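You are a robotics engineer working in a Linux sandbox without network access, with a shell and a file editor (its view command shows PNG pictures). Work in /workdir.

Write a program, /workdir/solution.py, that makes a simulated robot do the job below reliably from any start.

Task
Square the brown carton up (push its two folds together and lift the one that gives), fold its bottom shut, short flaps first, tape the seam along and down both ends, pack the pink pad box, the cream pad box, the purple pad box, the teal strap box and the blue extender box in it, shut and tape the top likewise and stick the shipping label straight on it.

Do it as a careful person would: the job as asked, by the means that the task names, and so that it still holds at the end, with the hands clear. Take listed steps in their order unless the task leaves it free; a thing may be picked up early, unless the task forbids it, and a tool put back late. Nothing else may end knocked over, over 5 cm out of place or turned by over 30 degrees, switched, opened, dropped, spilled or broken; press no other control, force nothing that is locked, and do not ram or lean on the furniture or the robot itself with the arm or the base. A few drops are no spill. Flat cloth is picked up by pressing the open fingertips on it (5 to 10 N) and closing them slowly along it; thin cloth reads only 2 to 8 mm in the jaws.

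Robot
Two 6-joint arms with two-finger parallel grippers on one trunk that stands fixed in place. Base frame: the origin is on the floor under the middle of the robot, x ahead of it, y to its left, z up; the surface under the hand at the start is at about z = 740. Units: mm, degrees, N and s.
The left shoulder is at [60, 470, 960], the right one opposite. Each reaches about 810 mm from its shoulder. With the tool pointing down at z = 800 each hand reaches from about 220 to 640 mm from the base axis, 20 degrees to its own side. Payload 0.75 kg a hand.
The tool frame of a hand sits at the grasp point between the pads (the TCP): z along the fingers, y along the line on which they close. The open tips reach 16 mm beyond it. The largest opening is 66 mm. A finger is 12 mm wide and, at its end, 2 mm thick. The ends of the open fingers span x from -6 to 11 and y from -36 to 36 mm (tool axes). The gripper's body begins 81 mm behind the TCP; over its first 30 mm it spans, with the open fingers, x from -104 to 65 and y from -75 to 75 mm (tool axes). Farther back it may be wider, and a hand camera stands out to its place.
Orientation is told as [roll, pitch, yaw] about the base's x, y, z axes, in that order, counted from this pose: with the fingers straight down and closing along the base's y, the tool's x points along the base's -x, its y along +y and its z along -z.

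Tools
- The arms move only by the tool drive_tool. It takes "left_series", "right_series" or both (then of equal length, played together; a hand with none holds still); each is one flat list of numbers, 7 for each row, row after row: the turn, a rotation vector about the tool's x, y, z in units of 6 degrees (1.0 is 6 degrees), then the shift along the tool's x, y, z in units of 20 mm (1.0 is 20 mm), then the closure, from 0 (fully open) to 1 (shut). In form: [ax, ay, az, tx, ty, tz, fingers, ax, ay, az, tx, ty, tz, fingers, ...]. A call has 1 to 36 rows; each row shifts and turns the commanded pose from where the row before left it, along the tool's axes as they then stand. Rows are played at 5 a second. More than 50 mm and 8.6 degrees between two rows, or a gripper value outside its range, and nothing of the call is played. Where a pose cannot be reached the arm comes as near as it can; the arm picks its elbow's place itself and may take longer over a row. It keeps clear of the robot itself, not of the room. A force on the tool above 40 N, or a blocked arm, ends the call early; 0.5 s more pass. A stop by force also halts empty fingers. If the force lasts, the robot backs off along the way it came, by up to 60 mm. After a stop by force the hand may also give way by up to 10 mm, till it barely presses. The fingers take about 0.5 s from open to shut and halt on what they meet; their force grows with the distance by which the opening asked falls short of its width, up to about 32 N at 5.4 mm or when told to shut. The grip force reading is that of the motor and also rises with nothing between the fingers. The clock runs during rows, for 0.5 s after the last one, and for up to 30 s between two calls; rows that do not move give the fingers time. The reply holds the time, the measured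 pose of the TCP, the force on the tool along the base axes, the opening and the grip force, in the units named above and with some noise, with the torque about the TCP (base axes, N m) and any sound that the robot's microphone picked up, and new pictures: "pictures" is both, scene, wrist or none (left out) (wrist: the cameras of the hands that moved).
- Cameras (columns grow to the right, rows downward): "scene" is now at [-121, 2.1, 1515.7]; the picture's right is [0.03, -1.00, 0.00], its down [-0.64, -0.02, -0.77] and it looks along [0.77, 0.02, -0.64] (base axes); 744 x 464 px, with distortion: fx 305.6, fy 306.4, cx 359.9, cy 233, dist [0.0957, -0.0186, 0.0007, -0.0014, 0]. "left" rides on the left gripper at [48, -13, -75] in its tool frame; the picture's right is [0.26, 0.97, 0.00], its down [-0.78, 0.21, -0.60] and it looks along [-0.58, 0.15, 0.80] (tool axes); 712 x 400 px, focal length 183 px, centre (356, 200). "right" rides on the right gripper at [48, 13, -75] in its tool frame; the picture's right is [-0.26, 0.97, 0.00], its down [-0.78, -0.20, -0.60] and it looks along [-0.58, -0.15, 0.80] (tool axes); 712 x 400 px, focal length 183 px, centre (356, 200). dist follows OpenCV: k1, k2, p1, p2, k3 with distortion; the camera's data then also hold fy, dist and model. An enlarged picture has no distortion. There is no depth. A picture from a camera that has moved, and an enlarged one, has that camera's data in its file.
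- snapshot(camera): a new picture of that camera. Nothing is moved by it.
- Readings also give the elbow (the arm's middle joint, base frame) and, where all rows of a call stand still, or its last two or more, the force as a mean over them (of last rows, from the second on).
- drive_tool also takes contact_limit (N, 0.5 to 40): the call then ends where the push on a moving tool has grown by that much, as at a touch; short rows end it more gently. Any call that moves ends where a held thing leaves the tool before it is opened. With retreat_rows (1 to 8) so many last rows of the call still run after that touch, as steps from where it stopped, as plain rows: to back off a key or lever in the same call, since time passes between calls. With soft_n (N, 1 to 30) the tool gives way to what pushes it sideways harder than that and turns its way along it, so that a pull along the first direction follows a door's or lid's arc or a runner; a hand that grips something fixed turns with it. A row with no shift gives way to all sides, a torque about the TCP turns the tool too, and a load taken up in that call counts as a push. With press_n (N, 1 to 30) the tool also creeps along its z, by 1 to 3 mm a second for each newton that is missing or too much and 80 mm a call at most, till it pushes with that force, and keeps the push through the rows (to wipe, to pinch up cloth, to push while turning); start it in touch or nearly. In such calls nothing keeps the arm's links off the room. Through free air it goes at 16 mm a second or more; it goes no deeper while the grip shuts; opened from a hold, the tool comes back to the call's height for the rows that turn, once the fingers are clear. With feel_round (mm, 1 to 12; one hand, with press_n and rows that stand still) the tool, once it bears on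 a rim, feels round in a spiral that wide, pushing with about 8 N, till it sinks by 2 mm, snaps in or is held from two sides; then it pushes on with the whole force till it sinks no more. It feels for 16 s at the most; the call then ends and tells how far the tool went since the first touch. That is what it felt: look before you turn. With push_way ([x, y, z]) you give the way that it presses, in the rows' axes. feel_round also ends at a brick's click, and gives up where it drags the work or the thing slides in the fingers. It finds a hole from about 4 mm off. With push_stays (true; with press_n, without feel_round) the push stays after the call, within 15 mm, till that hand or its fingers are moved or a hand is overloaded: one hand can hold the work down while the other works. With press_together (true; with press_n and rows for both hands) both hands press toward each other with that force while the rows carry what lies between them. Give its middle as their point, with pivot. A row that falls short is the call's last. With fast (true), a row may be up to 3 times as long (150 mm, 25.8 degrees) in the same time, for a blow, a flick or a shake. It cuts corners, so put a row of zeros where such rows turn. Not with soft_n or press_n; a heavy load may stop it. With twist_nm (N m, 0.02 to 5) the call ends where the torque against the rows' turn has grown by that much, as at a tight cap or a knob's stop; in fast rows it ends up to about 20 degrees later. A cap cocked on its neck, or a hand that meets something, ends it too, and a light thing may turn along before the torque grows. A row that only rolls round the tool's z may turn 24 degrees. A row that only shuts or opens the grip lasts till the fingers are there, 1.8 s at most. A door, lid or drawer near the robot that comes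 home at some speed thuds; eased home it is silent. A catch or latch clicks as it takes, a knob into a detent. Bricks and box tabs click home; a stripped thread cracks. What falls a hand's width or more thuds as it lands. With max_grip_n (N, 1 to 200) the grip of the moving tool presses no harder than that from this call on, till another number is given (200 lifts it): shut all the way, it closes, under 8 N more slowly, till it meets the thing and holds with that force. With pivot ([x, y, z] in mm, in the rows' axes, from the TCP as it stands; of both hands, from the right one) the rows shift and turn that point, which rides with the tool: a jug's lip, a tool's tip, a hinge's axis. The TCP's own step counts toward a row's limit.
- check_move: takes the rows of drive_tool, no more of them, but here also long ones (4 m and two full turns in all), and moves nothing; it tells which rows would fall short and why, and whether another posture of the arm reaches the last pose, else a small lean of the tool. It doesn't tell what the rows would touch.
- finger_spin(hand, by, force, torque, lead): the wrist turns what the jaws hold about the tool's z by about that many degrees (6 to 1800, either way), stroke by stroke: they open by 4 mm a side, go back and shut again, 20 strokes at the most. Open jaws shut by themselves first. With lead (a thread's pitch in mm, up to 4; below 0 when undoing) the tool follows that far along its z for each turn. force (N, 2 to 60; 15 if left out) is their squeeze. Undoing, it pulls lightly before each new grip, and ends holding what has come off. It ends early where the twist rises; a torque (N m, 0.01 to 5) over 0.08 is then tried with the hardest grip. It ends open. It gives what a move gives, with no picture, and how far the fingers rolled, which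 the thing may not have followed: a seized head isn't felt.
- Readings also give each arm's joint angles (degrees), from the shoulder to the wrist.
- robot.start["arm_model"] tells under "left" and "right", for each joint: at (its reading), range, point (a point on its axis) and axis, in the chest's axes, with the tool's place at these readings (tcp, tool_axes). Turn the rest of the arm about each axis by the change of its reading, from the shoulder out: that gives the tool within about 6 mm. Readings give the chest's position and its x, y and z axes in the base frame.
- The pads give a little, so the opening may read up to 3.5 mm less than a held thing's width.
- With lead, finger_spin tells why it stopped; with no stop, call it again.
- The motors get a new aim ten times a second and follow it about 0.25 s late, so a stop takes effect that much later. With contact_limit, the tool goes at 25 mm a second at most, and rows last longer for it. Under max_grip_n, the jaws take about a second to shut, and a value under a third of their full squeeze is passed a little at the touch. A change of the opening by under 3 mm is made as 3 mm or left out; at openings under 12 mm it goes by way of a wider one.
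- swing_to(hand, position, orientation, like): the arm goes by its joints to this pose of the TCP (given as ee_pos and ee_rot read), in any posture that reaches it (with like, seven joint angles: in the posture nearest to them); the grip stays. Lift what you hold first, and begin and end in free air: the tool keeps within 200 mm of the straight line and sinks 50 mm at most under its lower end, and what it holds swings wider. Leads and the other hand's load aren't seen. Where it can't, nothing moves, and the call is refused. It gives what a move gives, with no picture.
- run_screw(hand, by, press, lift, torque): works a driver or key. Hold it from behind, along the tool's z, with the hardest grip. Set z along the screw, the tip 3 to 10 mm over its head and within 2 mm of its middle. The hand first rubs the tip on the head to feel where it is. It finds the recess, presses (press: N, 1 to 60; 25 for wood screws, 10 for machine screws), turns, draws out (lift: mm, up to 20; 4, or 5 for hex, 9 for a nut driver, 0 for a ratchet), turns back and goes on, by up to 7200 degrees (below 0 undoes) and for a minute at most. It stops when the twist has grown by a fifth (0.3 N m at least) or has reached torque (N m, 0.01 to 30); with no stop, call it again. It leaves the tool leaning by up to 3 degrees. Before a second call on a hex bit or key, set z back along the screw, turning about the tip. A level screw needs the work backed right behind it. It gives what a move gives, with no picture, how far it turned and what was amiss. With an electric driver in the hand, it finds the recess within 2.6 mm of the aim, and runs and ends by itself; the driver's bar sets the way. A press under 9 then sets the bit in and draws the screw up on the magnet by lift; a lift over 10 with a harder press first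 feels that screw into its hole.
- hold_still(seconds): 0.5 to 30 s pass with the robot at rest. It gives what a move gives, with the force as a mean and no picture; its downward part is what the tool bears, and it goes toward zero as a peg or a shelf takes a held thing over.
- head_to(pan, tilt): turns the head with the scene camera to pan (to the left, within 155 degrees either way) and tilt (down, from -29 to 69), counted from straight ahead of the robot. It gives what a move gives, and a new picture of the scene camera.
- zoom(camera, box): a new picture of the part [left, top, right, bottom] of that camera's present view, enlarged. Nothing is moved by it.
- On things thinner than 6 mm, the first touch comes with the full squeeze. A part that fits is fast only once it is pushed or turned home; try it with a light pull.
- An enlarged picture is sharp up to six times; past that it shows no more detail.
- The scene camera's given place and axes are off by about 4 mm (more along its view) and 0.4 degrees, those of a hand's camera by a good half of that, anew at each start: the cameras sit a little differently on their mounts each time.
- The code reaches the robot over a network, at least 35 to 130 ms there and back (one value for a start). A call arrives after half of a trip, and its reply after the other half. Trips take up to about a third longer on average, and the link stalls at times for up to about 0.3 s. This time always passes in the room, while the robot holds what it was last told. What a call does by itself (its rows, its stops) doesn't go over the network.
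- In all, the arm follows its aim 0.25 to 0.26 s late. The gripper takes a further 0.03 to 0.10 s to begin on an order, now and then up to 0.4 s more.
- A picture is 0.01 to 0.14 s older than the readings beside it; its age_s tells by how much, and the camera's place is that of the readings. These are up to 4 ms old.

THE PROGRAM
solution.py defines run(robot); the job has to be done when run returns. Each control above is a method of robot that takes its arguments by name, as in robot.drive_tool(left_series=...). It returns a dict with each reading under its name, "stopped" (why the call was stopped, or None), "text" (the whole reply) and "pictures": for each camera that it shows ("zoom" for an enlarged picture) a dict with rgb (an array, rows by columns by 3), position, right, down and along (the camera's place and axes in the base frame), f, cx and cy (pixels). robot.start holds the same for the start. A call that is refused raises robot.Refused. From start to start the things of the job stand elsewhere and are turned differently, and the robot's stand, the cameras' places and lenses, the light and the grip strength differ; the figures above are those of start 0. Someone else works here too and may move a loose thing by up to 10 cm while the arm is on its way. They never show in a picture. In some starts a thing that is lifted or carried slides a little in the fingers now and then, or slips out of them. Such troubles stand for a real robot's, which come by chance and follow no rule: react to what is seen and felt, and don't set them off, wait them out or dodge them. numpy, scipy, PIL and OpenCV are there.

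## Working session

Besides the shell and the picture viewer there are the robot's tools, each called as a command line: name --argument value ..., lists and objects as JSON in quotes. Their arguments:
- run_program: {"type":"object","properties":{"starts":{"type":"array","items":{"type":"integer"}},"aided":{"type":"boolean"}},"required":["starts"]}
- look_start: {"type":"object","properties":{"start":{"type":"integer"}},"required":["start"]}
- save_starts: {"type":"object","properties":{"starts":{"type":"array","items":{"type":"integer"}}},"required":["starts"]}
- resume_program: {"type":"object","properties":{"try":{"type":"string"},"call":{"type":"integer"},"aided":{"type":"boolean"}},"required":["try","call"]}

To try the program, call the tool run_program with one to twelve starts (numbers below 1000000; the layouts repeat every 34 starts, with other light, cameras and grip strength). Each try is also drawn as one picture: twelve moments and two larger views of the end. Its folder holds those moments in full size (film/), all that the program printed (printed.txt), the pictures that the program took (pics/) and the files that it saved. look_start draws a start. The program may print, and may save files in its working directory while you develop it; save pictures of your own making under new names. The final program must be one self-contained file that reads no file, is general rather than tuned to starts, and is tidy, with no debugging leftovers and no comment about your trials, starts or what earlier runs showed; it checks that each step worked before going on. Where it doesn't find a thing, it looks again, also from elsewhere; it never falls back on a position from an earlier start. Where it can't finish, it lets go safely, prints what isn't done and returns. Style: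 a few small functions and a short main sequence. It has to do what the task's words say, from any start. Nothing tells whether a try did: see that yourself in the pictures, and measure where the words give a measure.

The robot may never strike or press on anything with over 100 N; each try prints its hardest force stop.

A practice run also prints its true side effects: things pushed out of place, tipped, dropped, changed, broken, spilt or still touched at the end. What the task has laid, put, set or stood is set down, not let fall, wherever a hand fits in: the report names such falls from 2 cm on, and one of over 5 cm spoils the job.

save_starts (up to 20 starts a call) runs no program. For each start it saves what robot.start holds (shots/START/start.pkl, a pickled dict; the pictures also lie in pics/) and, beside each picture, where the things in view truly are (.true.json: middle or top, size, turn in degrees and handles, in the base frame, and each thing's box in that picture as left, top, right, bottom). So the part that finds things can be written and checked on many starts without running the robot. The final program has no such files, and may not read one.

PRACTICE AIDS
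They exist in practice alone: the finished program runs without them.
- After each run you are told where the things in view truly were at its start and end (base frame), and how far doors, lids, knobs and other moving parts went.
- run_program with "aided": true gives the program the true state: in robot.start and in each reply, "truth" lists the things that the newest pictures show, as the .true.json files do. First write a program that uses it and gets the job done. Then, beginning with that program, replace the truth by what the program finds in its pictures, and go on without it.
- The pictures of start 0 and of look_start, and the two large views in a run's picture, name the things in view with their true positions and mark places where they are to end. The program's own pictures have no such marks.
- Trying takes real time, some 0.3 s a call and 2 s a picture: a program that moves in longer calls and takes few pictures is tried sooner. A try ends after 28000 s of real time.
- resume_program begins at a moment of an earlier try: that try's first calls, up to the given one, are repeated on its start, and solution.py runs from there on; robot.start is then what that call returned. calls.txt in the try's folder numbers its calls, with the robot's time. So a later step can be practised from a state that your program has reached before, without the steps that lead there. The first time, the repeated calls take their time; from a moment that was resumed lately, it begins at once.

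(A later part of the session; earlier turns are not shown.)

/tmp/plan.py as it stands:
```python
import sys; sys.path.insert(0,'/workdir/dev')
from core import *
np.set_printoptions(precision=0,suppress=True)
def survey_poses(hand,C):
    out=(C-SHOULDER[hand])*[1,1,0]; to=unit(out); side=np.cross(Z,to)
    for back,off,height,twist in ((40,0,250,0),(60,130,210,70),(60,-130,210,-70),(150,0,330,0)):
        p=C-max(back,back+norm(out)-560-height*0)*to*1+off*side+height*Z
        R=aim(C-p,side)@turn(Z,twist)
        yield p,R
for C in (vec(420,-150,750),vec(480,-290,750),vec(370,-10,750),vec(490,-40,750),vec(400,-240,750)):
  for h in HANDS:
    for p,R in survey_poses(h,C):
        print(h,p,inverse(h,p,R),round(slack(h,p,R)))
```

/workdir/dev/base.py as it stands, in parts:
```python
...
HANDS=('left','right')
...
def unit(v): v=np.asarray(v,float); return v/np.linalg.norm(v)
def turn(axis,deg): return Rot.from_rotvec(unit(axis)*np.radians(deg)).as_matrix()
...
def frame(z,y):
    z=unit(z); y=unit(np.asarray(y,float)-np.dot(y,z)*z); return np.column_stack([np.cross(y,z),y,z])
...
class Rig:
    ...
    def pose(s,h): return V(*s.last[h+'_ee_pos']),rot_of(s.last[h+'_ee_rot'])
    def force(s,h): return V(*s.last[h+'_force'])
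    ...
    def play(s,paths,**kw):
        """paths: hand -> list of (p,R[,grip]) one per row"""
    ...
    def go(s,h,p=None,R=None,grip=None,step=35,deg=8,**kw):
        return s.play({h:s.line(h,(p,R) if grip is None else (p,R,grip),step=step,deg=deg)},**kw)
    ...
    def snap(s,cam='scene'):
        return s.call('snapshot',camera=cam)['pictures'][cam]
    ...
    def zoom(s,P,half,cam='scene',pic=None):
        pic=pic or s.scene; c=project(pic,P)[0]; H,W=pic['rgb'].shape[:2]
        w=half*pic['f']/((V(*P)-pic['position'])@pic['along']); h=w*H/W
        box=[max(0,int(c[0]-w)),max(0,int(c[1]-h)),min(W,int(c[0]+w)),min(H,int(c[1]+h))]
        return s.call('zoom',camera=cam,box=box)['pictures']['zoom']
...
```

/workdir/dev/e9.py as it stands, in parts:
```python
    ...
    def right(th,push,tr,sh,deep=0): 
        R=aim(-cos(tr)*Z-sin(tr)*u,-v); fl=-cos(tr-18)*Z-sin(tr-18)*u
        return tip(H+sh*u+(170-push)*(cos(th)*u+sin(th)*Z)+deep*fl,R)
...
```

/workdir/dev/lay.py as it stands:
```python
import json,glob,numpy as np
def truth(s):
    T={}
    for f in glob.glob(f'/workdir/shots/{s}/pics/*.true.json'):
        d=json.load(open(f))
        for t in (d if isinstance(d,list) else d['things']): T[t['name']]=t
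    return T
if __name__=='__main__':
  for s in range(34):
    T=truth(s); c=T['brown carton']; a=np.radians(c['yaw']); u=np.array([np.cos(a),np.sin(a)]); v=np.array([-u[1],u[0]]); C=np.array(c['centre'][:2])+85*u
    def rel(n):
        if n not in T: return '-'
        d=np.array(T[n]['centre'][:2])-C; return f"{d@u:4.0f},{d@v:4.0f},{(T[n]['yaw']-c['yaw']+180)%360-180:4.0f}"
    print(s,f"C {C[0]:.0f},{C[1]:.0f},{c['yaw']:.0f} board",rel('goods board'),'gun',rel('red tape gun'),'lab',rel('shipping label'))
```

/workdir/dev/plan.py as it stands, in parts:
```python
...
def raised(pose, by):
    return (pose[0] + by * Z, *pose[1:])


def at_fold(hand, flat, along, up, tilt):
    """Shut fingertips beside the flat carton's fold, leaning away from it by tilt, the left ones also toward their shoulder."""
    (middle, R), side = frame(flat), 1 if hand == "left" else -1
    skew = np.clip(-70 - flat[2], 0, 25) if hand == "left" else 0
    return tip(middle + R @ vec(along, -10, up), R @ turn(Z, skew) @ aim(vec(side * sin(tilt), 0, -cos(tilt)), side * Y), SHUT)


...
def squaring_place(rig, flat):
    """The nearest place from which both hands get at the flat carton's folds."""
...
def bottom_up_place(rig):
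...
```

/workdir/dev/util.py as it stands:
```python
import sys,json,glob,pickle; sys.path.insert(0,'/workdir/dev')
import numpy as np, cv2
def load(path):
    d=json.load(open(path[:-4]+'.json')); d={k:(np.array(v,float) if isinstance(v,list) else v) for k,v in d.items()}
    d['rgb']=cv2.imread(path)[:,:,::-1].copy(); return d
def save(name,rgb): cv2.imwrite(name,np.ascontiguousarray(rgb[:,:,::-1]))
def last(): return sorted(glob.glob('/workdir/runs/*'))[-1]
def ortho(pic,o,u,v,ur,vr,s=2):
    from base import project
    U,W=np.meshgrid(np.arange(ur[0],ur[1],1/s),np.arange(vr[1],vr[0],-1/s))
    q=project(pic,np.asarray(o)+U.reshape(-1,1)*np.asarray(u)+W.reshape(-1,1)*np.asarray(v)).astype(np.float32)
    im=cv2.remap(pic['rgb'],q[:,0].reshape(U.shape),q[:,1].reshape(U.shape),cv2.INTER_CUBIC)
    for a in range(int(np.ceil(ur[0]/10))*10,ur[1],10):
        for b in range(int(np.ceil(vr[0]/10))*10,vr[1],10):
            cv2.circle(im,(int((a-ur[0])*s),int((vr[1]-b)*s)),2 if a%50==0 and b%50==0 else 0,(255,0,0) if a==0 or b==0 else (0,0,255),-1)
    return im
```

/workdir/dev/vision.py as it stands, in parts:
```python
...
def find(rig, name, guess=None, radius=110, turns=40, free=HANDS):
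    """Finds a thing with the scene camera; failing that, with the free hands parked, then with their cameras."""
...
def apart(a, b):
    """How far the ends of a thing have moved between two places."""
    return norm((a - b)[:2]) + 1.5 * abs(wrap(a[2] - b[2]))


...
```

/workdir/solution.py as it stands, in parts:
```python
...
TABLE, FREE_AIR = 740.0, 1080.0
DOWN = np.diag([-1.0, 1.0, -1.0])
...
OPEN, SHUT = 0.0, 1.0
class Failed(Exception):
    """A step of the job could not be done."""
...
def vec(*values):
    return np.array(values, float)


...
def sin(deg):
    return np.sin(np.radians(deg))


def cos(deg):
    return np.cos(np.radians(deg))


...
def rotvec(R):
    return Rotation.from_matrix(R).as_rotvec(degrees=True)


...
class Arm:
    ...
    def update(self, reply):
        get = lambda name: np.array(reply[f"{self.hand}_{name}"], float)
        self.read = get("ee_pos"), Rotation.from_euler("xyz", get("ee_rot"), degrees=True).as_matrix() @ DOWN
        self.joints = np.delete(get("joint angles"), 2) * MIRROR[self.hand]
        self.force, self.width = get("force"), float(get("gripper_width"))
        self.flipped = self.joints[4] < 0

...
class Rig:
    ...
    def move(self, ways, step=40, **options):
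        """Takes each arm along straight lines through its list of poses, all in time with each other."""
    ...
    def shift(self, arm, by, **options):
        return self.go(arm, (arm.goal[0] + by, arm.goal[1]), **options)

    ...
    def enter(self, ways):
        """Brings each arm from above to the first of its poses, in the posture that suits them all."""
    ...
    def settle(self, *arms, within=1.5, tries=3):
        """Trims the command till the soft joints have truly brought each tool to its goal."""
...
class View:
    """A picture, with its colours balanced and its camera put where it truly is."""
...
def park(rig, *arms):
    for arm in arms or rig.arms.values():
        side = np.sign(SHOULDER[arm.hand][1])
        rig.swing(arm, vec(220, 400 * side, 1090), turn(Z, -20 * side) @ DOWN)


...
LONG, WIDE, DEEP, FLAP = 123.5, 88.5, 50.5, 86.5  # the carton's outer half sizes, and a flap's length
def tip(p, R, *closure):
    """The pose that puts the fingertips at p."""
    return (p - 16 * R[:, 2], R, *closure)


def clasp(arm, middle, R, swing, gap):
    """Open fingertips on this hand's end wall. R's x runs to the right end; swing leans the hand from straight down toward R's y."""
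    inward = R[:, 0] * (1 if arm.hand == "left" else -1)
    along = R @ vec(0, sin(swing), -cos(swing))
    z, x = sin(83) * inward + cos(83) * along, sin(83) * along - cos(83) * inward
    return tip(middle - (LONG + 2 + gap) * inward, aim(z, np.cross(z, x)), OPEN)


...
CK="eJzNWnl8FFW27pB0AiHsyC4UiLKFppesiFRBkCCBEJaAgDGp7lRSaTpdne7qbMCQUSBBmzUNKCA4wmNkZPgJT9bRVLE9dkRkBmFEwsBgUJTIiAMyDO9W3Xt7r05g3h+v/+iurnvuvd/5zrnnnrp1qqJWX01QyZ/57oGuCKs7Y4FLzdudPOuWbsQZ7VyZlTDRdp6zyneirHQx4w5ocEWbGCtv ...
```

```bash
cd /workdir; cat dev/plan.py; cat dev/build.py dev/dbg.py dev/off.py
```

```text
# ---------------------------------------------------------------- poses of the hands

HAND = np.vstack([block((-6, 8), (-36, 36), (16,)), block((-15, 15), (-44, 44), (-20,)), block((-30, 30), (-58, 58), (-55,)),
                  block((-35, 35), (-75, -38, 0, 38, 75), (-81, -105)), block((65,), (-27, 0, 27), (-63, -92)),
                  block((-104,), (-23, 23), (-100, -138)), block((-35, 35), (-35, 35), (-150, -200))])  # its corners, fingers open
ROLLER = vec(104, -60, 0)  # the tape gun's roller, from the middle of the roll
GUN_GRIP = vec(-80, -27, -2), aim(vec(sin(25), 0, -cos(25)), Y)  # the hand, from there


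def tip(p, R, *closure):
    """The pose that puts the fingertips at p."""
    return (p - 16 * R[:, 2], R, *closure)


def opening(mm):
    return 1 - mm / 66


def raised(pose, by):
    return (pose[0] + by * Z, *pose[1:])


def at_fold(hand, flat, along, up, tilt):
    """Shut fingertips beside the flat carton's fold, leaning away from it by tilt, the left ones also toward their shoulder."""
    (middle, R), side = frame(flat), 1 if hand == "left" else -1
    skew = np.clip(-70 - flat[2], 0, 25) if hand == "left" else 0
    return tip(middle + R @ vec(along, -10, up), R @ turn(Z, skew) @ aim(vec(side * sin(tilt), 0, -cos(tilt)), side * Y), SHUT)


def clasp(hand, middle, R, swing, gap):
    """Open fingertips on this hand's end wall. R's x runs to the right end; swing leans the hand from straight down toward R's y."""
    inward = R[:, 0] * (1 if hand == "left" else -1)
    along = R @ vec(0, sin(swing), -cos(swing))
    z, x = sin(83) * inward + cos(83) * along, sin(83) * along - cos(83) * inward
    return tip(middle - (LONG + 2 + gap) * inward, aim(z, np.cross(z, x)), OPEN)


def own_end(hand, R):
    """The carton's axes as this hand sees them, with x running inward from its end."""
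    return R if hand == "left" else R @ turn(Z, 180)


def short_flap(hand, rim, R, angle):
    """Shut fingertips that have pushed this hand's short flap in by that angle."""
    R, lean = own_end(hand, R), np.interp(angle, [0, 90, 130], [45, 40, 30])
    touch = vec(3.5 - LONG, 0, -4) + turn(Y, angle) @ vec(-6, 0, 55)
    return tip(rim + R @ touch, R @ aim(vec(sin(lean), 0, -cos(lean)), Y), SHUT)


def long_flap(hand, rim, R, angle, inset, height, *closure):
    """Fingertips on both faces of a long flap (the left hand's is the near one) that is turned in by angle."""
    R, flap = own_end(hand, R), turn(X, -angle)
    p = vec(inset - LONG, 3.5 - WIDE, 0) + flap @ vec(0, -1.75, height)
    return tip(rim + R @ p, R @ flap @ aim(vec(1, 0, -1), Y), *closure)


def far_flap(rim, R, angle, press=0.0):
    """The right hand's shut fingertips on the middle of the far flap, which they have pushed in by angle."""
    touch = vec(0, WIDE - 3.5, -press) + turn(X, angle) @ vec(0, 8, 58)
    return tip(rim + R @ touch, R @ aim(vec(-sin(40), 0, -cos(40)), -Y), SHUT)


def near_flap(rim, R, angle, press=0.0, inset=55.0):
    """The left hand's open fingers, nearly level. One has pushed the near flap in by angle; at 90 they span the seam."""
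    touch = vec(inset - LONG, 36.5 - WIDE, 8 - press) + turn(X, -angle) @ vec(0, -3.5, 52)
    return tip(rim + R @ touch, R @ turn(Z, 15) @ aim(vec(cos(24), 0, -sin(24)), Y), OPEN)


def beyond_seam(rim, R, press):
    """The left hand's fingertips on the far flap, clear of the tape gun's way."""
    return tip(rim + R @ vec(-78, 64, 8 - press), R @ turn(Z, -35) @ aim(vec(cos(24), 0, -sin(24)), Y), opening(24))


def on_gun(place, grip=GUN_GRIP):
    """The hand on the handle of the tape gun that lies at this place."""
    middle, R = frame(place, TABLE + GUN_LEVEL)
    return middle + R @ grip[0], R @ grip[1]


def gun_on(rim, R, along, height, lean, grip=GUN_GRIP):
    """The hand's pose when the gun's roller is at this place over the seam and its handle leans to the left by lean."""
    axes = R @ turn(Y, -lean) @ np.column_stack([-Z, X, -Y])
    return rim + R @ vec(along, 0, height) + axes @ (grip[0] - ROLLER), axes @ grip[1]


# ---------------------------------------------------------------- choosing places

BULK = {"goods board": cuboid(*BOARD), "label": [block((-57, 80), (-70, 70), (0, 75))],
        "tape gun": [block((-54, 54), (-22, 22), (0, 58)), block((-38, 38), (-38, 38), (0, 58)), block((-22, 22), (-54, 54), (0, 58)),
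                     block((-190, -40), (-38, -16), (0, 46)), block((40, 117), (-73, -25), (0, 58))],
        **{name: cuboid(*size, 8) for name, size in GOODS.items()}}


def room(points, bulks):
    """The least distance from some points to some blocks, each given with its place."""
    least = np.inf
    for solids, place in bulks:
        origin, R = frame(place)
        local = (points - origin) @ R
        for solid in solids:
            outside = np.maximum(solid.min(0) - local, local - solid.max(0))
            least = min(least, (np.linalg.norm(np.maximum(outside, 0), axis=1) + np.minimum(outside.max(1), 0)).min())
    return least


def in_the_way(rig, *but):
    return [(BULK[name], place) for name, place in rig.places.items() if name in BULK and name not in but]


def corners_of(*poses, fingers=66):
    hand = HAND - (HAND[:, 2:] > -60) * np.sign(HAND) * vec(0, 33 - fingers / 2, 0)
    return np.vstack([hand @ pose[1].T + pose[0] for pose in poses])


def footprint(place, half_length, half_width):
    xs, ys = np.linspace(-half_length, half_length, 13), np.linspace(-half_width, half_width, 9)
    return placed([np.vstack([block(xs, ys[[0, -1]], (4,)), block(xs[[0, -1]], ys, (4,))])], *place)[0]


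def best(candidates, margins, enough=np.inf):
    """The candidate whose least margin is the greatest, or the first one with enough of it."""
    found = -np.inf, None
    for candidate in candidates:
        least = np.inf
        for margin in margins(candidate):
            least = min(least, margin)
            if least <= found[0]:
                break
        else:
            found = least, candidate
            if least >= enough:
                break
    note(f"  best {found}")
    return found[1]


def squaring_place(rig, flat):
    """The nearest place from which both hands get at the flat carton's folds."""
    def margins(place):
        lefts, right = [at_fold("left", place, -214, 2, 22), at_fold("left", place, -119, 12, 50)], at_fold("right", place, 216, 5, 8)
        yield comfort("left", lefts) * 0.7
        yield footprint(place, 140, DEEP)[:, 0].min() - rig.edge + 8
        yield room(corners_of(*lefts, fingers=0), in_the_way(rig)) + 3
        yield room(corners_of(right, fingers=0), in_the_way(rig))
        yield room(footprint(place, 206, 137), in_the_way(rig)) + 3

    shifts = sorted(block(range(-40, 41, 10), range(-100, 1, 20), (0,)), key=norm)
    return best([flat + turn(Z, flat[2]) @ shift for shift in shifts], margins, 8)


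def closing_margins(rig, place, height):
    """How well both hands can fold and tape the flaps of a carton of this height, and fetch the gun past it."""
    rim, R = frame(place, TABLE + height)
    yield (footprint(place, LONG, WIDE)[:, 0].min() - rig.edge + 40) / 2
    yield room(footprint(place, LONG, WIDE), in_the_way(rig)) / 2
    yield comfort("right", [gun_on(rim, R, *at) for at in ((-LONG - 18, 12, 42), (LONG + 30, -42, 20))])
    yield comfort("left", [beyond_seam(rim, R, 0)])
    yield room(corners_of(on_gun(rig.places["tape gun"]), fingers=45), [(cuboid(2 * LONG, 2 * WIDE, height), place)]) / 2
    for hand in HANDS:
        last = [near_flap(rim, R, 0), near_flap(rim, R, 90)] if hand == "left" else [far_flap(rim, R, 25)]
        yield comfort(hand, last + [short_flap(hand, rim, R, 105), long_flap(hand, rim, R, 0, 40, 100), long_flap(hand, rim, R, 50, 40, 0)])


def work_places():
    return block(range(340, 441, 20), range(-80, -341, -20), range(-60, -96, -5))


def bottom_up_place(rig):
    def margins(place):
        yield from closing_margins(rig, place, 2 * DEEP + FLAP)
        middle, R = frame(place, TABLE + DEEP + FLAP)
        for hand in HANDS:
            yield comfort(hand, [clasp(hand, middle + 33 * R[:, 1], R, 0, 0), clasp(hand, middle - 40 * R[:, 1], R, 90, 20)])

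    return best(work_places(), margins)
"""build.py exp.py [rundir ckname]"""
import sys,base64,zlib,os
parts=['core','vision']+[p for p in ('steps',) if os.path.exists(f'/workdir/dev/{p}.py')]+['dbg']
s=''.join(open(f'/workdir/dev/{p}.py').read() for p in parts)+'\n'+open('/workdir/dev/'+sys.argv[1]).read()
if len(sys.argv)>2:
    s+='\nCK="'+base64.b64encode(zlib.compress(open(f'/workdir/runs/{sys.argv[2]}/ck_{sys.argv[3]}.pkl','rb').read())).decode()+'"\n'
    print('resume at',open(f'/workdir/runs/{sys.argv[2]}/ck_{sys.argv[3]}.txt').read())
open('/workdir/solution.py','w').write(s); compile(s,'s','exec'); print(len(s))
import json, time, pickle
np.set_printoptions(precision=1,suppress=True,linewidth=200)
class DRig(Rig):
    def __init__(s,robot):
        s.n=0; s.truth={}; s.seen=[]; s.reply=robot.start; s.note(robot.start); super().__init__(robot)
    def note(s,r):
        if 'truth' in r: s.seen=[t['name'] for t in r['truth']]
        for t in r.get('truth',[]): s.truth[t['name']]=t
    def call(s,name,**kw):
        r=super().call(name,**kw); s.n+=1; s.note(r)
        if 'left_ee_pos' in r:
            s.reply=r
            extra=[l[:260] for l in r['text'].split('\n') if not l.startswith(('clock','left_','right_','chest','head pan','stops so far','left joints','right joints'))]
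            if extra: print('  !',s.n,extra)
        return r
    def show(s,tag,*arms):
        print(f"[{s.n}] {tag}",*[f"{a.hand[0].upper()} p{a.pose[0]} e{a.pose[0]-a.goal[0]} er{rotvec(a.pose[1]@a.goal[1].T)} F{a.force.round()} w{a.width}" for a in arms or s.arms.values()])
    def carton(s,tag=''):
        T=s.truth; c=T.get('brown carton',{})
        print(f'[{s.n}]',tag,'C' if 'brown carton' in s.seen else 'C(old)',c.get('centre'),c.get('yaw'),c.get('tilt'),'in',T.get('brown carton inside',{}).get('top'),' '.join(f"{n[13:].replace(' flap','').replace('bottom','b').replace('top','t').replace(' ','.')}={T[n]['now']:.0f}" for n in sorted(s.seen) if 'now' in T[n]),*[T[n] for n in s.seen if 'tape' in n and 'gun' not in n])
    def peek(s,P,half=250):
        return s.zoom([P+half*d for d in (Y,-Y)],margin=0)
def savepic(name,rgb): cv2.imwrite(name,np.ascontiguousarray(rgb[:,:,::-1]))
def checkpoint(g,name,**state):
    import copy
    d={k:v for k,v in g.__dict__.items() if k not in('robot','arms','left','right','scene','reply')}
    d['reply']={k:v for k,v in g.reply.items() if k!='pictures'}
    d['_arms']={h:dict(a.__dict__) for h,a in g.arms.items()}
    d['_scene']={k:v for k,v in g.scene.__dict__.items() if k not in('rgb','colour')}; d['_shape']=g.scene.rgb.shape
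    pickle.dump((d,state),open(f'ck_{name}.pkl','wb')); open(f'ck_{name}.txt','w').write(f"{g.n} {g.reply['clock']}")
def restore(robot):
    import base64,zlib,io
    d,state=pickle.loads(zlib.decompress(base64.b64decode(CK)))
    g=DRig.__new__(DRig); g.__dict__.update(d); g.robot=robot
    g.arms={h:Arm(h) for h in HANDS}; g.left,g.right=g.arms.values()
    for h in HANDS: g.arms[h].trim=np.zeros(6); g.arms[h].__dict__.update(d['_arms'][h])
    g.scene=View.__new__(View); g.scene.__dict__.update(d['_scene']); g.scene.rgb=np.zeros(d['_shape'],np.uint8)
    return g,state
def ang(g):
    T=g.truth; c=T['brown carton']; return [(n[13:],T[n]['now']) for n in g.seen if n.endswith('wall')][:1], c['tilt'],c['centre'],c['yaw']
def flaps(g): return ' '.join(f"{n[13:].replace(' flap','').replace('bottom','b').replace('top','t').replace(' ','.')}={g.truth[n]['now']:.0f}" for n in sorted(g.seen) if 'now' in g.truth[n])
def tapes(g): return [{k:v for k,v in g.truth[n].items() if k!='box'} for n in g.seen if 'tape' in n]

def gunlog(g,t,rim,R):
    A=g.right; T=g.truth['red tape gun']; p,Q=A.pose; ax=Q@GUN_GRIP[1].T
    c,h=np.array(T['centre']),np.array(T['handles'][0]); d=unit(c-h); n=unit(ax[:,2]-d*(d@ax[:,2])); a=turn(n,-10.6)@d; b=np.cross(n,a)
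    roll=R.T@(c+141*a-50*b-rim); mine=R.T@(p+ax@(ROLLER-GUN_GRIP[0])-rim); la=R.T@a
    C=g.truth['brown carton']
    print(f"[{g.n}]",t,'true',roll,f"lean {np.degrees(np.arctan2(-la[0],-la[2])):.0f}",'mine',mine,'F',A.force,'T',g.reply['right_torque'],'w',A.width,'C',C['centre'][:2],C['yaw'],'' if 'red tape gun' in g.seen else 'OLD')
def true_grip(g):
    A=g.right; T=g.truth['red tape gun']; p,Q=A.pose; ax=Q@GUN_GRIP[1].T
    c,h=np.array(T['centre']),np.array(T['handles'][0]); d=unit(c-h); b=ax[:,1]; n=unit(np.cross(d,b)); a=turn(n,-10.6)@d; b=np.cross(n,a)
    F=np.column_stack([a,b,n]); O=c+37*a+8.5*b
    return F.T@(p-O),F.T@Q
"""offline helpers: exec(open('/workdir/dev/off.py').read())"""
import os,pickle,json,glob
for p in ('core','vision','plan'): exec(open(f'/workdir/dev/{p}.py').read())
np.set_printoptions(precision=1,suppress=True,linewidth=200)
note=print
class Fake:
    def __init__(s,n): s.start=pickle.load(open(f'/workdir/shots/{n}/start.pkl','rb'))
def startview(n,cam='scene'):
    r=Fake(n); g=Rig(r); return g,View(g,cam,r.start['pictures'][cam])
LAY=json.load(open('/workdir/dev/layouts.json')); LAY=[LAY[str(i)] for i in range(34)]
exec(open('/workdir/dev/clear.py').read())
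class FakeRig:
    def __init__(s,n): s.edge=json.load(open('/workdir/dev/lay2.json'))[n]['edge']; s.places={k:np.array(v,float) for k,v in json.load(open('/workdir/dev/lay2.json'))[n]['places'].items()}
```

```bash
cd /workdir; for f in e8 e9 e11 e16 e18 e20; do echo "## $f"; cat dev/$f.py; done; echo '## steps'; cat dev/steps.py; cat dev/clear.py; cat dev/see.sh dev/mont.py
```

```text
## e8
def ang(g):
    T=g.truth; c=T['brown carton']; return [(n[13:],T[n]['now']) for n in g.seen if n.endswith('wall')][:1], c['tilt'],c['centre'],c['yaw']
def run(robot):
    g,st=restore(robot); L,Rt=g.left,g.right; place=st['place']
    C=vec(*place[:2],TABLE); u=turn(Z,place[2])@X; v=np.cross(Z,u)
    tl,tr=22,8
    RL=aim(-cos(tl)*Z+sin(tl)*u,v); RR=aim(-cos(tr)*Z-sin(tr)*u,-v)
    g.move({L:[tip(C-218*u+200*Z,RL),tip(C-218*u+20*Z,RL)],Rt:[(*tip(C+218*u-20*v+200*Z,RR),SHUT),tip(C+218*u-20*v+20*Z,RR)]}); g.peek(C,300)
    g.move({L:[tip(C-214*u+2*Z,RL)],Rt:[tip(C+216*u-20*v+5*Z,RR)]},step=10)
    g.settle({Rt:tip(C+216*u-20*v+5*Z,RR)})
    g.shift(Rt,-22*u,step=4); g.shift(Rt,-12*u,step=3)
    p0=Rt.pose[0]; push0=(p0-Rt.goal[0])@u; print('push',push0)
    def arc(th,push): return (p0+(170-push)*(cos(th)*u+sin(th)*Z)-170*(cos(2)*u+sin(2)*Z),RR)
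    for a,b in ((3,10),(10,20),(20,35),(35,50)):
        g.play({Rt:[arc(t,np.interp(t,[8,25,40],[push0,4,0])) for t in np.arange(a,b,1 if a<10 else 2.5)]}); print(b,Rt.force,L.force,ang(g))
    g.peek(C+80*Z,300)
    checkpoint(g,'sq50',place=place,p0=p0)
    for t in (45,40,30,20,10):
        g.go(Rt,arc(t,0),step=6); print(t,Rt.force,ang(g))
    g.shift(Rt,20*u+10*Z); print(ang(g)); g.peek(C+80*Z,300)
## e9
def run(robot):
    g,st=restore(robot); L,Rt=g.left,g.right; place=st['place']; p0=st['p0']
    C=vec(*place[:2],TABLE); u=turn(Z,place[2])@X; v=np.cross(Z,u)
    g.scene=g.look_ahead()
    t0=L.goal[0]+16*L.goal[1][:,2]
    H=p0+16*aim(-cos(8)*Z-sin(8)*u,-v)[:,2]-170*(cos(2)*u+sin(2)*Z)
    def right(th,push,tr,sh,deep=0): 
        R=aim(-cos(tr)*Z-sin(tr)*u,-v); fl=-cos(tr-18)*Z-sin(tr-18)*u
        return tip(H+sh*u+(170-push)*(cos(th)*u+sin(th)*Z)+deep*fl,R)
    def left(t,sh,dz): return tip(t0+sh*u+dz*Z,aim(-cos(t)*Z+sin(t)*u,v))
    ks=np.linspace(0,1,20)
    g.play({L:[left(22+28*k,85*k,min(6,30*k)) for k in ks],Rt:[right(50+40*k,0,8-33*k,85*k,8*k) for k in ks]}); print(ang(g)); g.show('90')
    g.play({Rt:[right(90+8*k,12*k,-25,85,8) for k in ks[::4]]}); print(ang(g)); g.show('pressed'); g.peek(C+80*Z,300)
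    g.shift(L,-50*u+120*Z); print(ang(g))
    for top in (120,135,150,165):
        g.play({Rt:[right(t,12,-25,85,8) for t in np.arange(98,top+.1,3)]}); print('top',top,Rt.force,ang(g))
        if top==150: g.peek(C+80*Z,300)
        g.play({Rt:[right(t,12,-25,85,8) for t in np.arange(top,97,-3)]}); print(98,Rt.force,ang(g))
        if top>=150:
            g.play({Rt:[right(t,p,-25,85,8) for t,p in ((95,6),(92,0),(88,-3),(84,-6),(80,-9))]}); print(80,Rt.force,ang(g))
            if ang(g)[0][0][1]>83: break
            g.play({Rt:[right(t,p,-25,85,8) for t,p in ((82,-3),(84,3),(88,8),(92,12),(98,12))]}); print(98,Rt.force,ang(g))
    g.shift(Rt,50*u+50*Z); print(ang(g)); g.call('hold_still',seconds=10); print(ang(g))
    g.peek(C+80*Z,300)
    checkpoint(g,'sq',place=place)
## e11
def run(robot):
    g,st=restore(robot); L,Rt=g.left,g.right
    M=vec(437,-145,TABLE+88.5); arms=(L,Rt)
    W=vec(400,-150,TABLE+137)
    def at(k,lift,gap=-12):
        rho=90*k; m=M+(W-M)*k; m[2]=TABLE+137*sin(rho)+88.5*cos(rho)+lift
        R=turn(Z,-95+20*k)
        return {a:clasp(a,m+R@turn(X,-rho)@vec(0,0,33),R,90-rho,gap) for a in arms}
    P=[at(0,8),at(0,16)]+[at(k,25) for k in np.linspace(0,1,19)]+[at(1,15)]
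    ways={a:[at(0,0,25)[a]]+[p[a] for p in P] for a in arms}
    print([(ease(a.hand,ways[a],False),ease(a.hand,ways[a],True)) for a in arms])
    g.enter(ways); g.show('pre')
    g.move({a:[at(0,0)[a]] for a in arms},step=6); g.show('sq'); g.look_ahead(); g.peek(M,330); print(ang(g))
    g.play({a:[p[a] for p in P] for a in arms}); g.show('turned'); print(ang(g)); g.peek(W,330)
    g.play({a:[at(1,l)[a] for l in (10,6,3,0,-2)] for a in arms}); g.show('down'); print(ang(g))
    g.move({a:[at(1,-2,8)[a],at(1,10,30)[a]] for a in arms},step=5)
    g.leave(*arms); g.peek(W,330); print(ang(g),flaps(g))
    checkpoint(g,'up',W=W)
## e16
def run(robot):
    g,st=restore(robot); L,Rt=g.left,g.right; arms=(L,Rt)
    rim=vec(402,-150,TABLE+137+50); R=turn(Z,-73); M=rim
    def st(t,pic=True):
        g.show(t); print('   ',flaps(g),ang(g)[1:])
        if pic: g.peek(M,250)
    S=lambda a,t: short_flap(a,rim,R,t)
    F=lambda *p: long_flap(L,rim,R,*p)
    low=(40,0,45)
    ways={a:[S(a,t) for t in (-25,0,45,110)] for a in arms}
    ways[L]+=[F(0,40,110,45),F(0,*low),F(50,*low)]+[near_flap(rim,R,t) for t in (0,90)]
    ways[Rt]+=[far_flap(rim,R,t) for t in (-20,45,90)]
    print([(round(ease(a.hand,ways[a],False)),round(ease(a.hand,ways[a],True))) for a in arms])
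    g.enter(ways); g.look_ahead()
    g.play({a:[S(a,t) for t in np.arange(-20,105,8)] for a in arms}); g.call('hold_still',seconds=4)
    g.go(L,S(L,30),(S(L,30)[0]+70*Z,S(L,30)[1],OPEN),F(0,40,110,45),F(0,40,50,45),step=20)
    g.go(L,F(0,40,50,45,opening(16)),F(0,*low),step=8)
    g.settle({L:F(0,*low)[:2]}); st('down',0)
    g.grip(L,SHUT)
    g.go(L,*[F(t,*low) for t in np.linspace(0,50,11)]); st('50')
    over=far_flap(rim,R,-20)
    g.go(Rt,(Rt.goal[0]+130*Z,Rt.goal[1]),(over[0]+60*Z,over[1]),over,step=25)
    g.go(Rt,*[far_flap(rim,R,t) for t in np.arange(-15,46,6)]); st('far45',0)
    g.go(Rt,*[far_flap(rim,R,t) for t in np.arange(48,91,6)],far_flap(rim,R,90,18),step=6); st('far')
    g.go(L,F(40,*low),F(30,*low)); g.grip(L,opening(20))
    g.go(L,F(30,-25,30,45),near_flap(rim,R,0,0,-25),near_flap(rim,R,0),step=15); st('round')
    g.go(L,*[near_flap(rim,R,t) for t in np.arange(0,91,6)],near_flap(rim,R,90,14),step=6); st('near')
    g.shift(Rt,60*Z); g.leave(Rt); st('held')
    checkpoint(g,'held',rim=rim,R=R)
## e18
def run(robot):
    t0=time.time()
    g,st=restore(robot); L,Rt=g.left,g.right
    rim=vec(369,-151,TABLE+137+54); R=turn(Z,-83)
    A=turn(Z,10); O=vec(444,-455,769)+A@vec(37,7,0)
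    pick=(O+A@GUN_GRIP[0],A@GUN_GRIP[1],OPEN)
    G=lambda *p: gun_on(rim,R,*p)
    log=lambda t: gunlog(g,t,rim,R)
    way=[(pick[0]+60*Z,pick[1],OPEN),pick]
    g.enter({Rt:way}); g.look_ahead(); g.go(Rt,pick,step=15); g.settle(Rt); g.show('at',Rt)
    g.grip(Rt,SHUT); log('shut')
    g.shift(Rt,40*Z,step=10); g.leave(Rt); log('up')
    q0=inverse('right',*Rt.goal,True); q1=inverse('right',*G(LONG+60,90,-25),False)
    for k in (0.33,0.67,1):
        q=q0+(q1-q0)*k
        try: g.swing(Rt,*forward('right',q),q[4]<0)
        except robot.Refused as e: print(k,e)
        print(q,Rt.joints)
    log('swung'); print(Rt.joints); g.peek(rim+150*R[:,0]+150*Z,300)
    checkpoint(g,'gun',rim=rim,R=R)
    g.go(Rt,G(80,40,0),step=20); g.settle(Rt); log('over'); g.peek(rim+70*R[:,0],130)
    for h in (20,15,10,5,0,-5):
        g.go(Rt,G(80,h,0),step=5); log(f'h{h}')
        if h in (5,-5): g.peek(rim+70*R[:,0],130)
    g.go(Rt,G(20,-5,0),step=6); log('drawn'); g.peek(rim+70*R[:,0],130)
    checkpoint(g,'drawn',rim=rim,R=R)
    g.go(Rt,G(20,15,0),G(0,45,0),step=6); log('lifted'); g.peek(rim+70*R[:,0],130)
    print(time.time()-t0)
## e20
def run(robot):
    g,st=restore(robot); L,Rt=g.left,g.right; rim=st['rim']-2*Z; R=st['R']; u=R[:,0]
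    grip=true_grip(g); grip=(grip[0]+vec(0,-1.5,-6),grip[1])
    G=lambda *p: gun_on(rim,R,*p,grip)
    log=lambda t: gunlog(g,t,rim,R)
    g.shift(L,-26*Z,step=6); g.show('hold',L); print(flaps(g))
    g.go(Rt,G(LONG+45,30,-20),G(LONG+30,-42,-20),step=20); g.settle(Rt); log('over')
    g.go(Rt,G(LONG-8,-42,-20),step=5); log('wall')
    for h in (-34,-26,-18,-10):
        g.go(Rt,G(LONG-8,h,-20),step=5); log(f'h{h}')
    g.go(Rt,G(LONG+8,0,-20),G(LONG+8,22,-15),G(LONG-25,22,-10),step=6); log('corner')
    g.go(Rt,G(LONG-25,-3,-10),step=5); log('top')
    g.go(Rt,G(30,-3,0),step=8); log('mid')
    S=lambda p: beside_seam(rim,R,p)
    g.shift(L,70*Z); g.shift(L,-110*u)
    pre=(S(-60)[0]-110*u,S(0)[1]); g.swing(L,*pre,False)
    g.go(L,S(-30),S(0),step=20); g.go(L,S(30),step=6); g.show('side',L); g.peek(rim,300)
    checkpoint(g,'side',rim=rim,R=R,grip=grip)
    g.go(Rt,G(-LONG+15,-3,-5),step=8); log('end'); g.peek(rim,300)
    checkpoint(g,'end',rim=rim,R=R,grip=grip)
    for p in ((-LONG-5,5,-10),(-LONG-20,10,-15),(-LONG-18,-5,-20),(-LONG+5,-8,-20),(-LONG+5,-14,-20),(-LONG+5,-20,-20),(-LONG+5,-26,-20),(-LONG+5,-32,-20)):
        g.go(Rt,G(*p),step=5); log(p)
    g.peek(rim-LONG*u,150); g.snap('left')
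## steps


# ---------------------------------------------------------------- handling the carton

LONG, WIDE, DEEP, FLAP = 123.5, 88.5, 50.5, 86.5  # the carton's outer half sizes, and a flap's length


def tip(p, R, *closure):
    """The pose that puts the fingertips at p."""
    return (p - 16 * R[:, 2], R, *closure)


def clasp(arm, middle, R, swing, gap):
    """Open fingertips on this hand's end wall. R's x runs to the right end; swing leans the hand from straight down toward R's y."""
    inward = R[:, 0] * (1 if arm.hand == "left" else -1)
    along = R @ vec(0, sin(swing), -cos(swing))
    z, x = sin(83) * inward + cos(83) * along, sin(83) * along - cos(83) * inward
    return tip(middle - (LONG + 2 + gap) * inward, aim(z, np.cross(z, x)), OPEN)


def opening(mm):
    return 1 - mm / 66


def own_end(arm, R):
    """The carton's axes as this hand sees them, with x running inward from its end."""
    return R if arm.hand == "left" else R @ turn(Z, 180)


def short_flap(arm, rim, R, angle):
    """Shut fingertips that have pushed this hand's short flap in by that angle."""
    R, lean = own_end(arm, R), np.interp(angle, [0, 90, 130], [45, 40, 30])
    touch = vec(3.5 - LONG, 0, -4) + turn(Y, angle) @ vec(-6, 0, 55)
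    return tip(rim + R @ touch, R @ aim(vec(sin(lean), 0, -cos(lean)), Y), SHUT)


def long_flap(arm, rim, R, angle, inset, height, tilt, *closure):
    """Fingertips on both faces of a long flap (the left hand's is the near one) that is turned in by angle."""
    R, flap = own_end(arm, R), turn(X, -angle)
    p = vec(inset - LONG, 3.5 - WIDE, 0) + flap @ vec(0, -1.75, height)
    return tip(rim + R @ p, R @ flap @ aim(vec(cos(tilt), 0, -sin(tilt)), Y), *closure)


def far_flap(rim, R, angle, press=0.0):
    """The right hand's shut fingertips on the middle of the far flap, which they have pushed in by angle."""
    touch = vec(0, WIDE - 3.5, -press) + turn(X, angle) @ vec(0, 8, 58)
    return tip(rim + R @ touch, R @ aim(vec(-sin(40), 0, -cos(40)), -Y), SHUT)


def near_flap(rim, R, angle, press=0.0, inset=55.0):
    """The left hand's open fingers, nearly level. One has pushed the near flap in by angle; at 90 they span the seam."""
    touch = vec(inset - LONG, 36.5 - WIDE, 8 - press) + turn(X, -angle) @ vec(0, -3.5, 52)
    return tip(rim + R @ touch, R @ aim(vec(cos(22), 0, -sin(22)), Y), OPEN)


ROLLER, ROLLER_RADIUS = vec(104, -58.5, 0), 12.5  # from the middle of the roll, with x along the handle to the nose
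GUN_GRIP = vec(-104, -25.5, -6), aim(vec(sin(35), 0, -cos(35)), Y)


def gun_on(rim, R, along, height, lean, grip=GUN_GRIP):
    """The hand's pose when the gun's roller is at this place on the seam's plane, the handle leaning back by lean."""
    axes = R @ turn(Y, lean) @ np.column_stack([-Z, X, -Y])
    return rim + R @ vec(along, 0, height) + axes @ (grip[0] - ROLLER), axes @ grip[1]


def beside_seam(rim, R, press):
    """The left hand's open fingertips on the near flap, clear of the tape gun's way."""
    axes = R @ turn(Z, 55)
    return tip(rim + R @ vec(-45, -64, 8 - press), axes @ aim(vec(cos(24), 0, -sin(24)), Y), OPEN)
"""offline clearance model: boxes (centre, axes, half sizes)"""
def box(p,R,lo,hi): lo,hi=np.array(lo,float),np.array(hi,float); return p+R@((lo+hi)/2),R,(hi-lo)/2
def seg(a,b,r):
    z=unit(b-a); R=aim(z,Y if abs(z[1])<.9 else X); return (a+b)/2,R,vec(r,r,norm(b-a)/2)
def hand_boxes(hand,p,R,w=66,flipped=False,arm=True):
    B={}
    for s in (-1,1):
        for k,(z0,z1,x0,x1,t) in enumerate(((0,16,-6,10,4),(-20,0,-13,15,11),(-40,-20,-21,22,18),(-81,-40,-30,30,25))):
            y=sorted((s*w/2,s*(w/2+t))); B[f'finger{s}{k}']=box(p,R,(x0,y[0],z0),(x1,y[1],z1))
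    B['rail']=box(p,R,(-35,-75,-105),(35,75,-81)); s=1 if hand=='right' else -1
    B['cube']=box(p,R,(36,13*s-14,-92),(65,13*s+14,-63)); B['d405']=box(p,R,(-104,-23,-138),(-35,23,-100)); B['body']=box(p,R,(-35,-35,-215),(35,35,-105))
    if arm:
        q=inverse(hand,p,R,flipped); e=SHOULDER[hand]+turn(Z,q[0])@turn(Y,q[1])@vec(60,0,300)
        B['fore']=seg(e,p-200*R[:,2],30); B['upper']=seg(SHOULDER[hand],e,35)
    return B
def gun_boxes(O,A):
    B={f'roll{k}':box(O,A@turn(Z,k),(-50,-21,-29),(50,21,29)) for k in (0,45,90,135)}
    B['handle']=box(O,A,(-190,-37,-18),(-57,-14,18)); B['roller']=box(O,A,(92,-70,-29),(116,-46,29)); B['nose']=box(O,A,(40,-55,-29),(93,-25,29)); return B
def points(b):
    c,R,h=b; g=[np.linspace(-x,x,max(2,int(x/7)+1)) for x in h]; P=np.array(np.meshgrid(*g)).reshape(3,-1).T
    return P[(np.abs(np.abs(P)-h)<1e-6).any(1)]@R.T+c
def sdf(P,b):
    c,R,h=b; d=np.abs((P-c)@R)-h; return np.linalg.norm(np.maximum(d,0),axis=1)+np.minimum(d.max(1),0)
def gap(A,B):
    best=(1e9,)
    for i,a in A.items():
        Pa=None
        for j,b in B.items():
            if norm(a[0]-b[0])-norm(a[2])-norm(b[2])>best[0]: continue
            if Pa is None: Pa=points(a)
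            d=min(sdf(Pa,b).min(),sdf(points(b),a).min())
            if d<best[0]: best=(round(d),i,j)
    return best
#!/bin/bash
# see.sh N [cols] [dir]: montage of the last N pictures of the newest run
d=${3:-$(ls -dt /workdir/runs/* | head -1)}
python3 /workdir/dev/mont.py /workdir/view/a.png ${2:-3} $(ls $d/pics/*.png | tail -$1)
echo $d
import sys
from PIL import Image, ImageDraw
out=sys.argv[1]; cols=int(sys.argv[2]); fs=sys.argv[3:]
ims=[Image.open(f).convert('RGB') for f in fs]
w=max(i.width for i in ims); h=max(i.height for i in ims)
sc=min(1,1600/(w*cols))
w2,h2=int(w*sc),int(h*sc)
W=Image.new('RGB',(w2*cols,h2*((len(ims)+cols-1)//cols)))
for k,(f,i) in enumerate(zip(fs,ims)):
    i=i.resize((int(i.width*sc),int(i.height*sc)),Image.LANCZOS); ImageDraw.Draw(i).text((2,2),f.split('/')[-1],fill=(255,255,0))
    W.paste(i,((k%cols)*w2,(k//cols)*h2))
W.save(out)
```

View /workdir/start0/pics/000_scene.png

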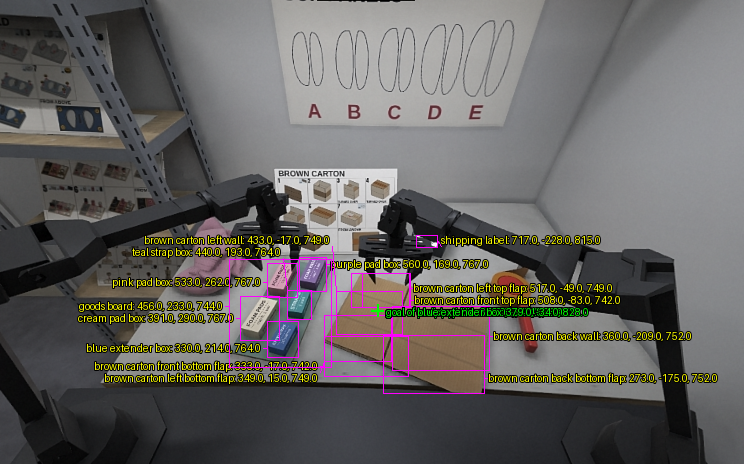

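```bash
cd /workdir; mkdir -p dev/old; mv dev/e[0-9]*.py dev/base.py dev/t_*.py dev/util.py dev/fitkin.py dev/lay.py dev/old/; mv dev/steps.py dev/old/steps_old.py
cat > dev/steps.py <<'EOF'


# ---------------------------------------------------------------- handling the carton

def still_there(rig, name):
    """Looks once more just before a thing is touched."""
    place = rig.places[name]
    if apart(place, find(rig, name, free=())) > 10:
        raise Failed(f"the {name} has been moved")


def slide_flat_carton(rig):
    """Slides the flat carton under the right fingertips to where both hands get at its folds."""
    def on_top(place, up):
        middle, R = frame(place, TABLE + 13.5 + up)
        return tip(middle, R @ turn(Z, 90) @ DOWN, OPEN)

    flat = find(rig, "flat carton")
    goal = squaring_place(rig, flat)
    for _ in range(3):
        if apart(flat, goal) < 9:
            break
        rig.enter({rig.right: [on_top(flat, 50), on_top(goal, 0)]})
        still_there(rig, "flat carton")
        rig.go(rig.right, on_top(flat, -8), on_top(goal + 5 * unit(goal - flat) * vec(1, 1, 0), -8), step=10)
        rig.shift(rig.right, 50 * Z)
        park(rig, "right")
        flat = find(rig, "flat carton")
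    return flat


def square_up(rig):
    """Pushes the folds together, lifts the right one and leans the walls over till they stay upright."""
    flat, (left, right) = slide_flat_carton(rig), rig.arms.values()
    prop = lambda share: at_fold("left", flat, -214 + 95 * share, 2 + min(8, 40 * share), 22 + 28 * share)
    push = lambda along, up=5, tilt=8: at_fold("right", flat, along, up, tilt)
    rig.enter({left: [raised(prop(0), 50), prop(0), prop(1)], right: [push(216, 55), push(200), push(130, 170, -25), push(10, 80, -25)]})
    still_there(rig, "flat carton")
    rig.move({left: [raised(prop(0), 10)], right: [push(216, 15)]}, step=20)
    rig.settle(left, right)
    rig.move({left: [prop(0)], right: [push(216)]}, step=5)
    rig.go(right, push(194), push(182), step=4)
    middle, R = frame(flat)
    fold = R.T @ (right.pose[0] + 16 * right.pose[1][:, 2] - middle)
    hinge, squeeze = fold - 170 * vec(cos(2), 0, sin(2)), fold[0] - 182
    note(f"  fold {fold}")

    def lift(angle, press, share=0.0):
        tilt = 8 - 33 * share
        at = hinge + (170 - press) * vec(cos(angle), 0, sin(angle)) + share * (95 * X - 8 * vec(sin(tilt - 18), 0, cos(tilt - 18)))
        return push(at[0], at[2], tilt)

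    rig.play({right: [lift(a, np.interp(a, [8, 25, 40], [squeeze, 4, 0])) for a in [*range(3, 10), *np.arange(10, 50, 2.5)]]})
    note(f"  lifted {state(rig)}")
    shares = np.linspace(0, 1, 20)
    rig.play({left: [prop(s) for s in shares], right: [lift(50 + 40 * s, 0, s) for s in shares]})
    rig.play({right: [lift(90 + 8 * s, 12 * s, 1) for s in shares[::4]]})
    note(f"  upright {state(rig)}")
    rig.shift(left, 120 * Z - 50 * R[:, 0])
    rig.play({right: [lift(a, 12, 1) for a in range(98, 151, 3)]})
    note(f"  over {state(rig)}")
    rig.play({right: [lift(a, np.interp(a, [80, 92, 98], [-9, 0, 12]), 1) for a in range(149, 79, -3)]})
    rig.shift(right, 50 * Z + 50 * R[:, 0])
    park(rig, *HANDS)
    find(rig, "lying carton", vec(*(middle + R @ (hinge + 95 * X - LONG * X))[:2], flat[2]))
    del rig.places["flat carton"]


def tumble(rig, before, after, end, heights, touch, roll=90, swing=90):
    """Clasps the carton by its end walls, rolls it away from the robot and sets it down at the place end.

    heights are those of its walls' middle before and after; touch is where it is held, from that middle.
    """
    start = find(rig, before)

    def held(share, lift, gap=-12):
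        angle = roll * share
        height = heights[0] * cos(angle) + heights[1] * sin(angle) + lift
        middle, R = frame(start + (end - start) * share, TABLE + height)
        return {arm: clasp(arm.hand, middle + R @ turn(X, -angle) @ touch, R, swing - angle, gap) for arm in rig.arms.values()}

    each = lambda *rows: {arm: [row[arm] for row in rows] for arm in rig.arms.values()}
    rig.enter(each(held(0, 0, 25), *(held(share, 25) for share in np.linspace(0, 1, 5)), held(1, 0, 25)))
    still_there(rig, before)
    rig.settle(rig.left, rig.right, within=3)
    rig.move(each(held(0, 0)), step=6)
    rig.play(each(held(0, 8), held(0, 16), *(held(share, 25) for share in np.linspace(0, 1, 19)), *(held(1, h) for h in (15, 10, 6, 3, 0, -2))))
    note(f"  down {state(rig)}")
    rig.move(each(held(1, -2, 8), held(1, 10, 30)), step=5)
    park(rig, *HANDS)
    find(rig, after, end, 60)
    rig.places.pop(before, None) if before != after else None


def turn_bottom_up(rig):
    tumble(rig, "lying carton", "carton with its bottom open", bottom_up_place(rig), (WIDE, DEEP + FLAP), 33 * Z)
EOF
cat > dev/build.py <<'EOF'
"""build.py 'stage code' [rundir ckname]   (stage code is python run with g; ck('name') saves a checkpoint)"""
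import sys,base64,zlib,os,glob
s=''.join(open(f'/workdir/dev/{p}.py').read() for p in ('core','vision','plan','steps','dbg'))
code=sys.argv[1]
if code.endswith('.py'): code=open('/workdir/dev/'+code).read()
s+='\nCODE='+repr(code)+'\nCK=None\n'
if len(sys.argv)>2:
    d=glob.glob(f'/workdir/runs/{sys.argv[2]}*')[0]
    s+='CK="'+base64.b64encode(zlib.compress(open(f'{d}/ck_{sys.argv[3]}.pkl','rb').read())).decode()+'"\n'
    print('resume',os.path.basename(d),'at',open(f'{d}/ck_{sys.argv[3]}.txt').read())
open('/workdir/solution.py','w').write(s); compile(s,'s','exec'); compile(code,'c','exec')
EOF
cat > dev/dbg.py <<'EOF'


import json, time, pickle, traceback
np.set_printoptions(precision=1,suppress=True,linewidth=200)
G=None
def note(*a):
    with open('log.txt','a') as f: print(f"[{G.n if G else 0}]",*a,file=f)
class DRig(Rig):
    def __init__(s,robot):
        s.n=0; s.truth={}; s.seen=[]; s.reply=robot.start; s.took(robot.start); super().__init__(robot)
    def took(s,r):
        if 'truth' in r: s.seen=[t['name'] for t in r['truth']]
        for t in r.get('truth',[]): s.truth[t['name']]=t
    def call(s,name,**kw):
        s.n+=1
        try: r=super().call(name,**kw)
        except Failed as e:
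            s.n-=1; note('REFUSED',name,str(e)[:300]); raise
        s.took(r)
        if 'left_ee_pos' in r:
            s.reply=r
            extra=[l[:260] for l in r['text'].split('\n') if not l.startswith(('clock','left_','right_','chest','head pan','stops so far','left joints','right joints'))]
            if extra and name!='head_to': note('  !',name,extra)
        return r
    def show(s,tag,*arms):
        note(f"{tag}",*[f"{a.hand[0].upper()} p{a.pose[0]} e{a.pose[0]-a.goal[0]} er{rotvec(a.pose[1]@a.goal[1].T)} F{a.force.round()} w{a.width}" for a in arms or s.arms.values()])
    def peek(s,P,half=250):
        return s.zoom([P+half*d for d in (Y,-Y)],margin=0)
def state(g):
    T=g.truth; c=T.get('brown carton',{})
    return ' '.join(map(str,['C' if 'brown carton' in g.seen else 'C(old)',c.get('centre'),c.get('yaw'),'tilt',c.get('tilt'),*[f"{n[13:].replace(' flap','').replace('bottom','b').replace('top','t').replace(' ','.')}={T[n]['now']:.0f}" for n in sorted(g.seen) if 'now' in T[n] and (abs(T[n]['now'])>3 or 'wall' in n)]]))
def thing(g,key):
    return [('' if n in g.seen else 'OLD ')+str({k:v for k,v in t.items() if k not in('box','size')}) for n,t in g.truth.items() if key in n]
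def savepic(name,rgb): cv2.imwrite(name,np.ascontiguousarray(rgb[:,:,::-1]))
def ck(name,**st):
    g=G
    d={k:v for k,v in g.__dict__.items() if k not in('robot','arms','left','right','scene','reply')}
    d['reply']={k:v for k,v in g.reply.items() if k!='pictures'}
    d['_arms']={h:dict(a.__dict__) for h,a in g.arms.items()}
    d['_scene']={k:v for k,v in g.scene.__dict__.items() if k not in('rgb','colour')}; d['_shape']=g.scene.rgb.shape
    pickle.dump((d,st),open(f'ck_{name}.pkl','wb')); open(f'ck_{name}.txt','w').write(f"{g.n} {g.reply['clock']}")
    note(f"CK {name} t={g.reply['clock']}",state(g))
def restore(robot):
    import base64,zlib
    d,st=pickle.loads(zlib.decompress(base64.b64decode(CK)))
    g=DRig.__new__(DRig); DRig.__init__(g,robot); arms=g.arms; g.__dict__.update(d)
    for h in HANDS: arms[h].__dict__.update(d['_arms'][h])
    g.scene=View.__new__(View); g.scene.__dict__.update(d['_scene']); g.scene.rgb=np.zeros(d['_shape'],np.uint8)
    return g,st
def run(robot):
    global G
    G,st=restore(robot) if CK else (DRig(robot),{})
    env=globals(); env.update(st); env.update(g=G,rig=G,robot=robot)
    try: exec(CODE,env)
    except Exception as e:
        note('EXC',traceback.format_exc()[-900:]); print('EXC',repr(e)[:200]); G.show('at exc'); note(state(G))
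        try: G.snap('scene')
        except Exception: pass
EOF
python3 dev/build.py "calibrate(g); survey(g); ck('cal'); square_up(g); ck('sq'); turn_bottom_up(g); ck('up')"
```

```text
(no output)
```

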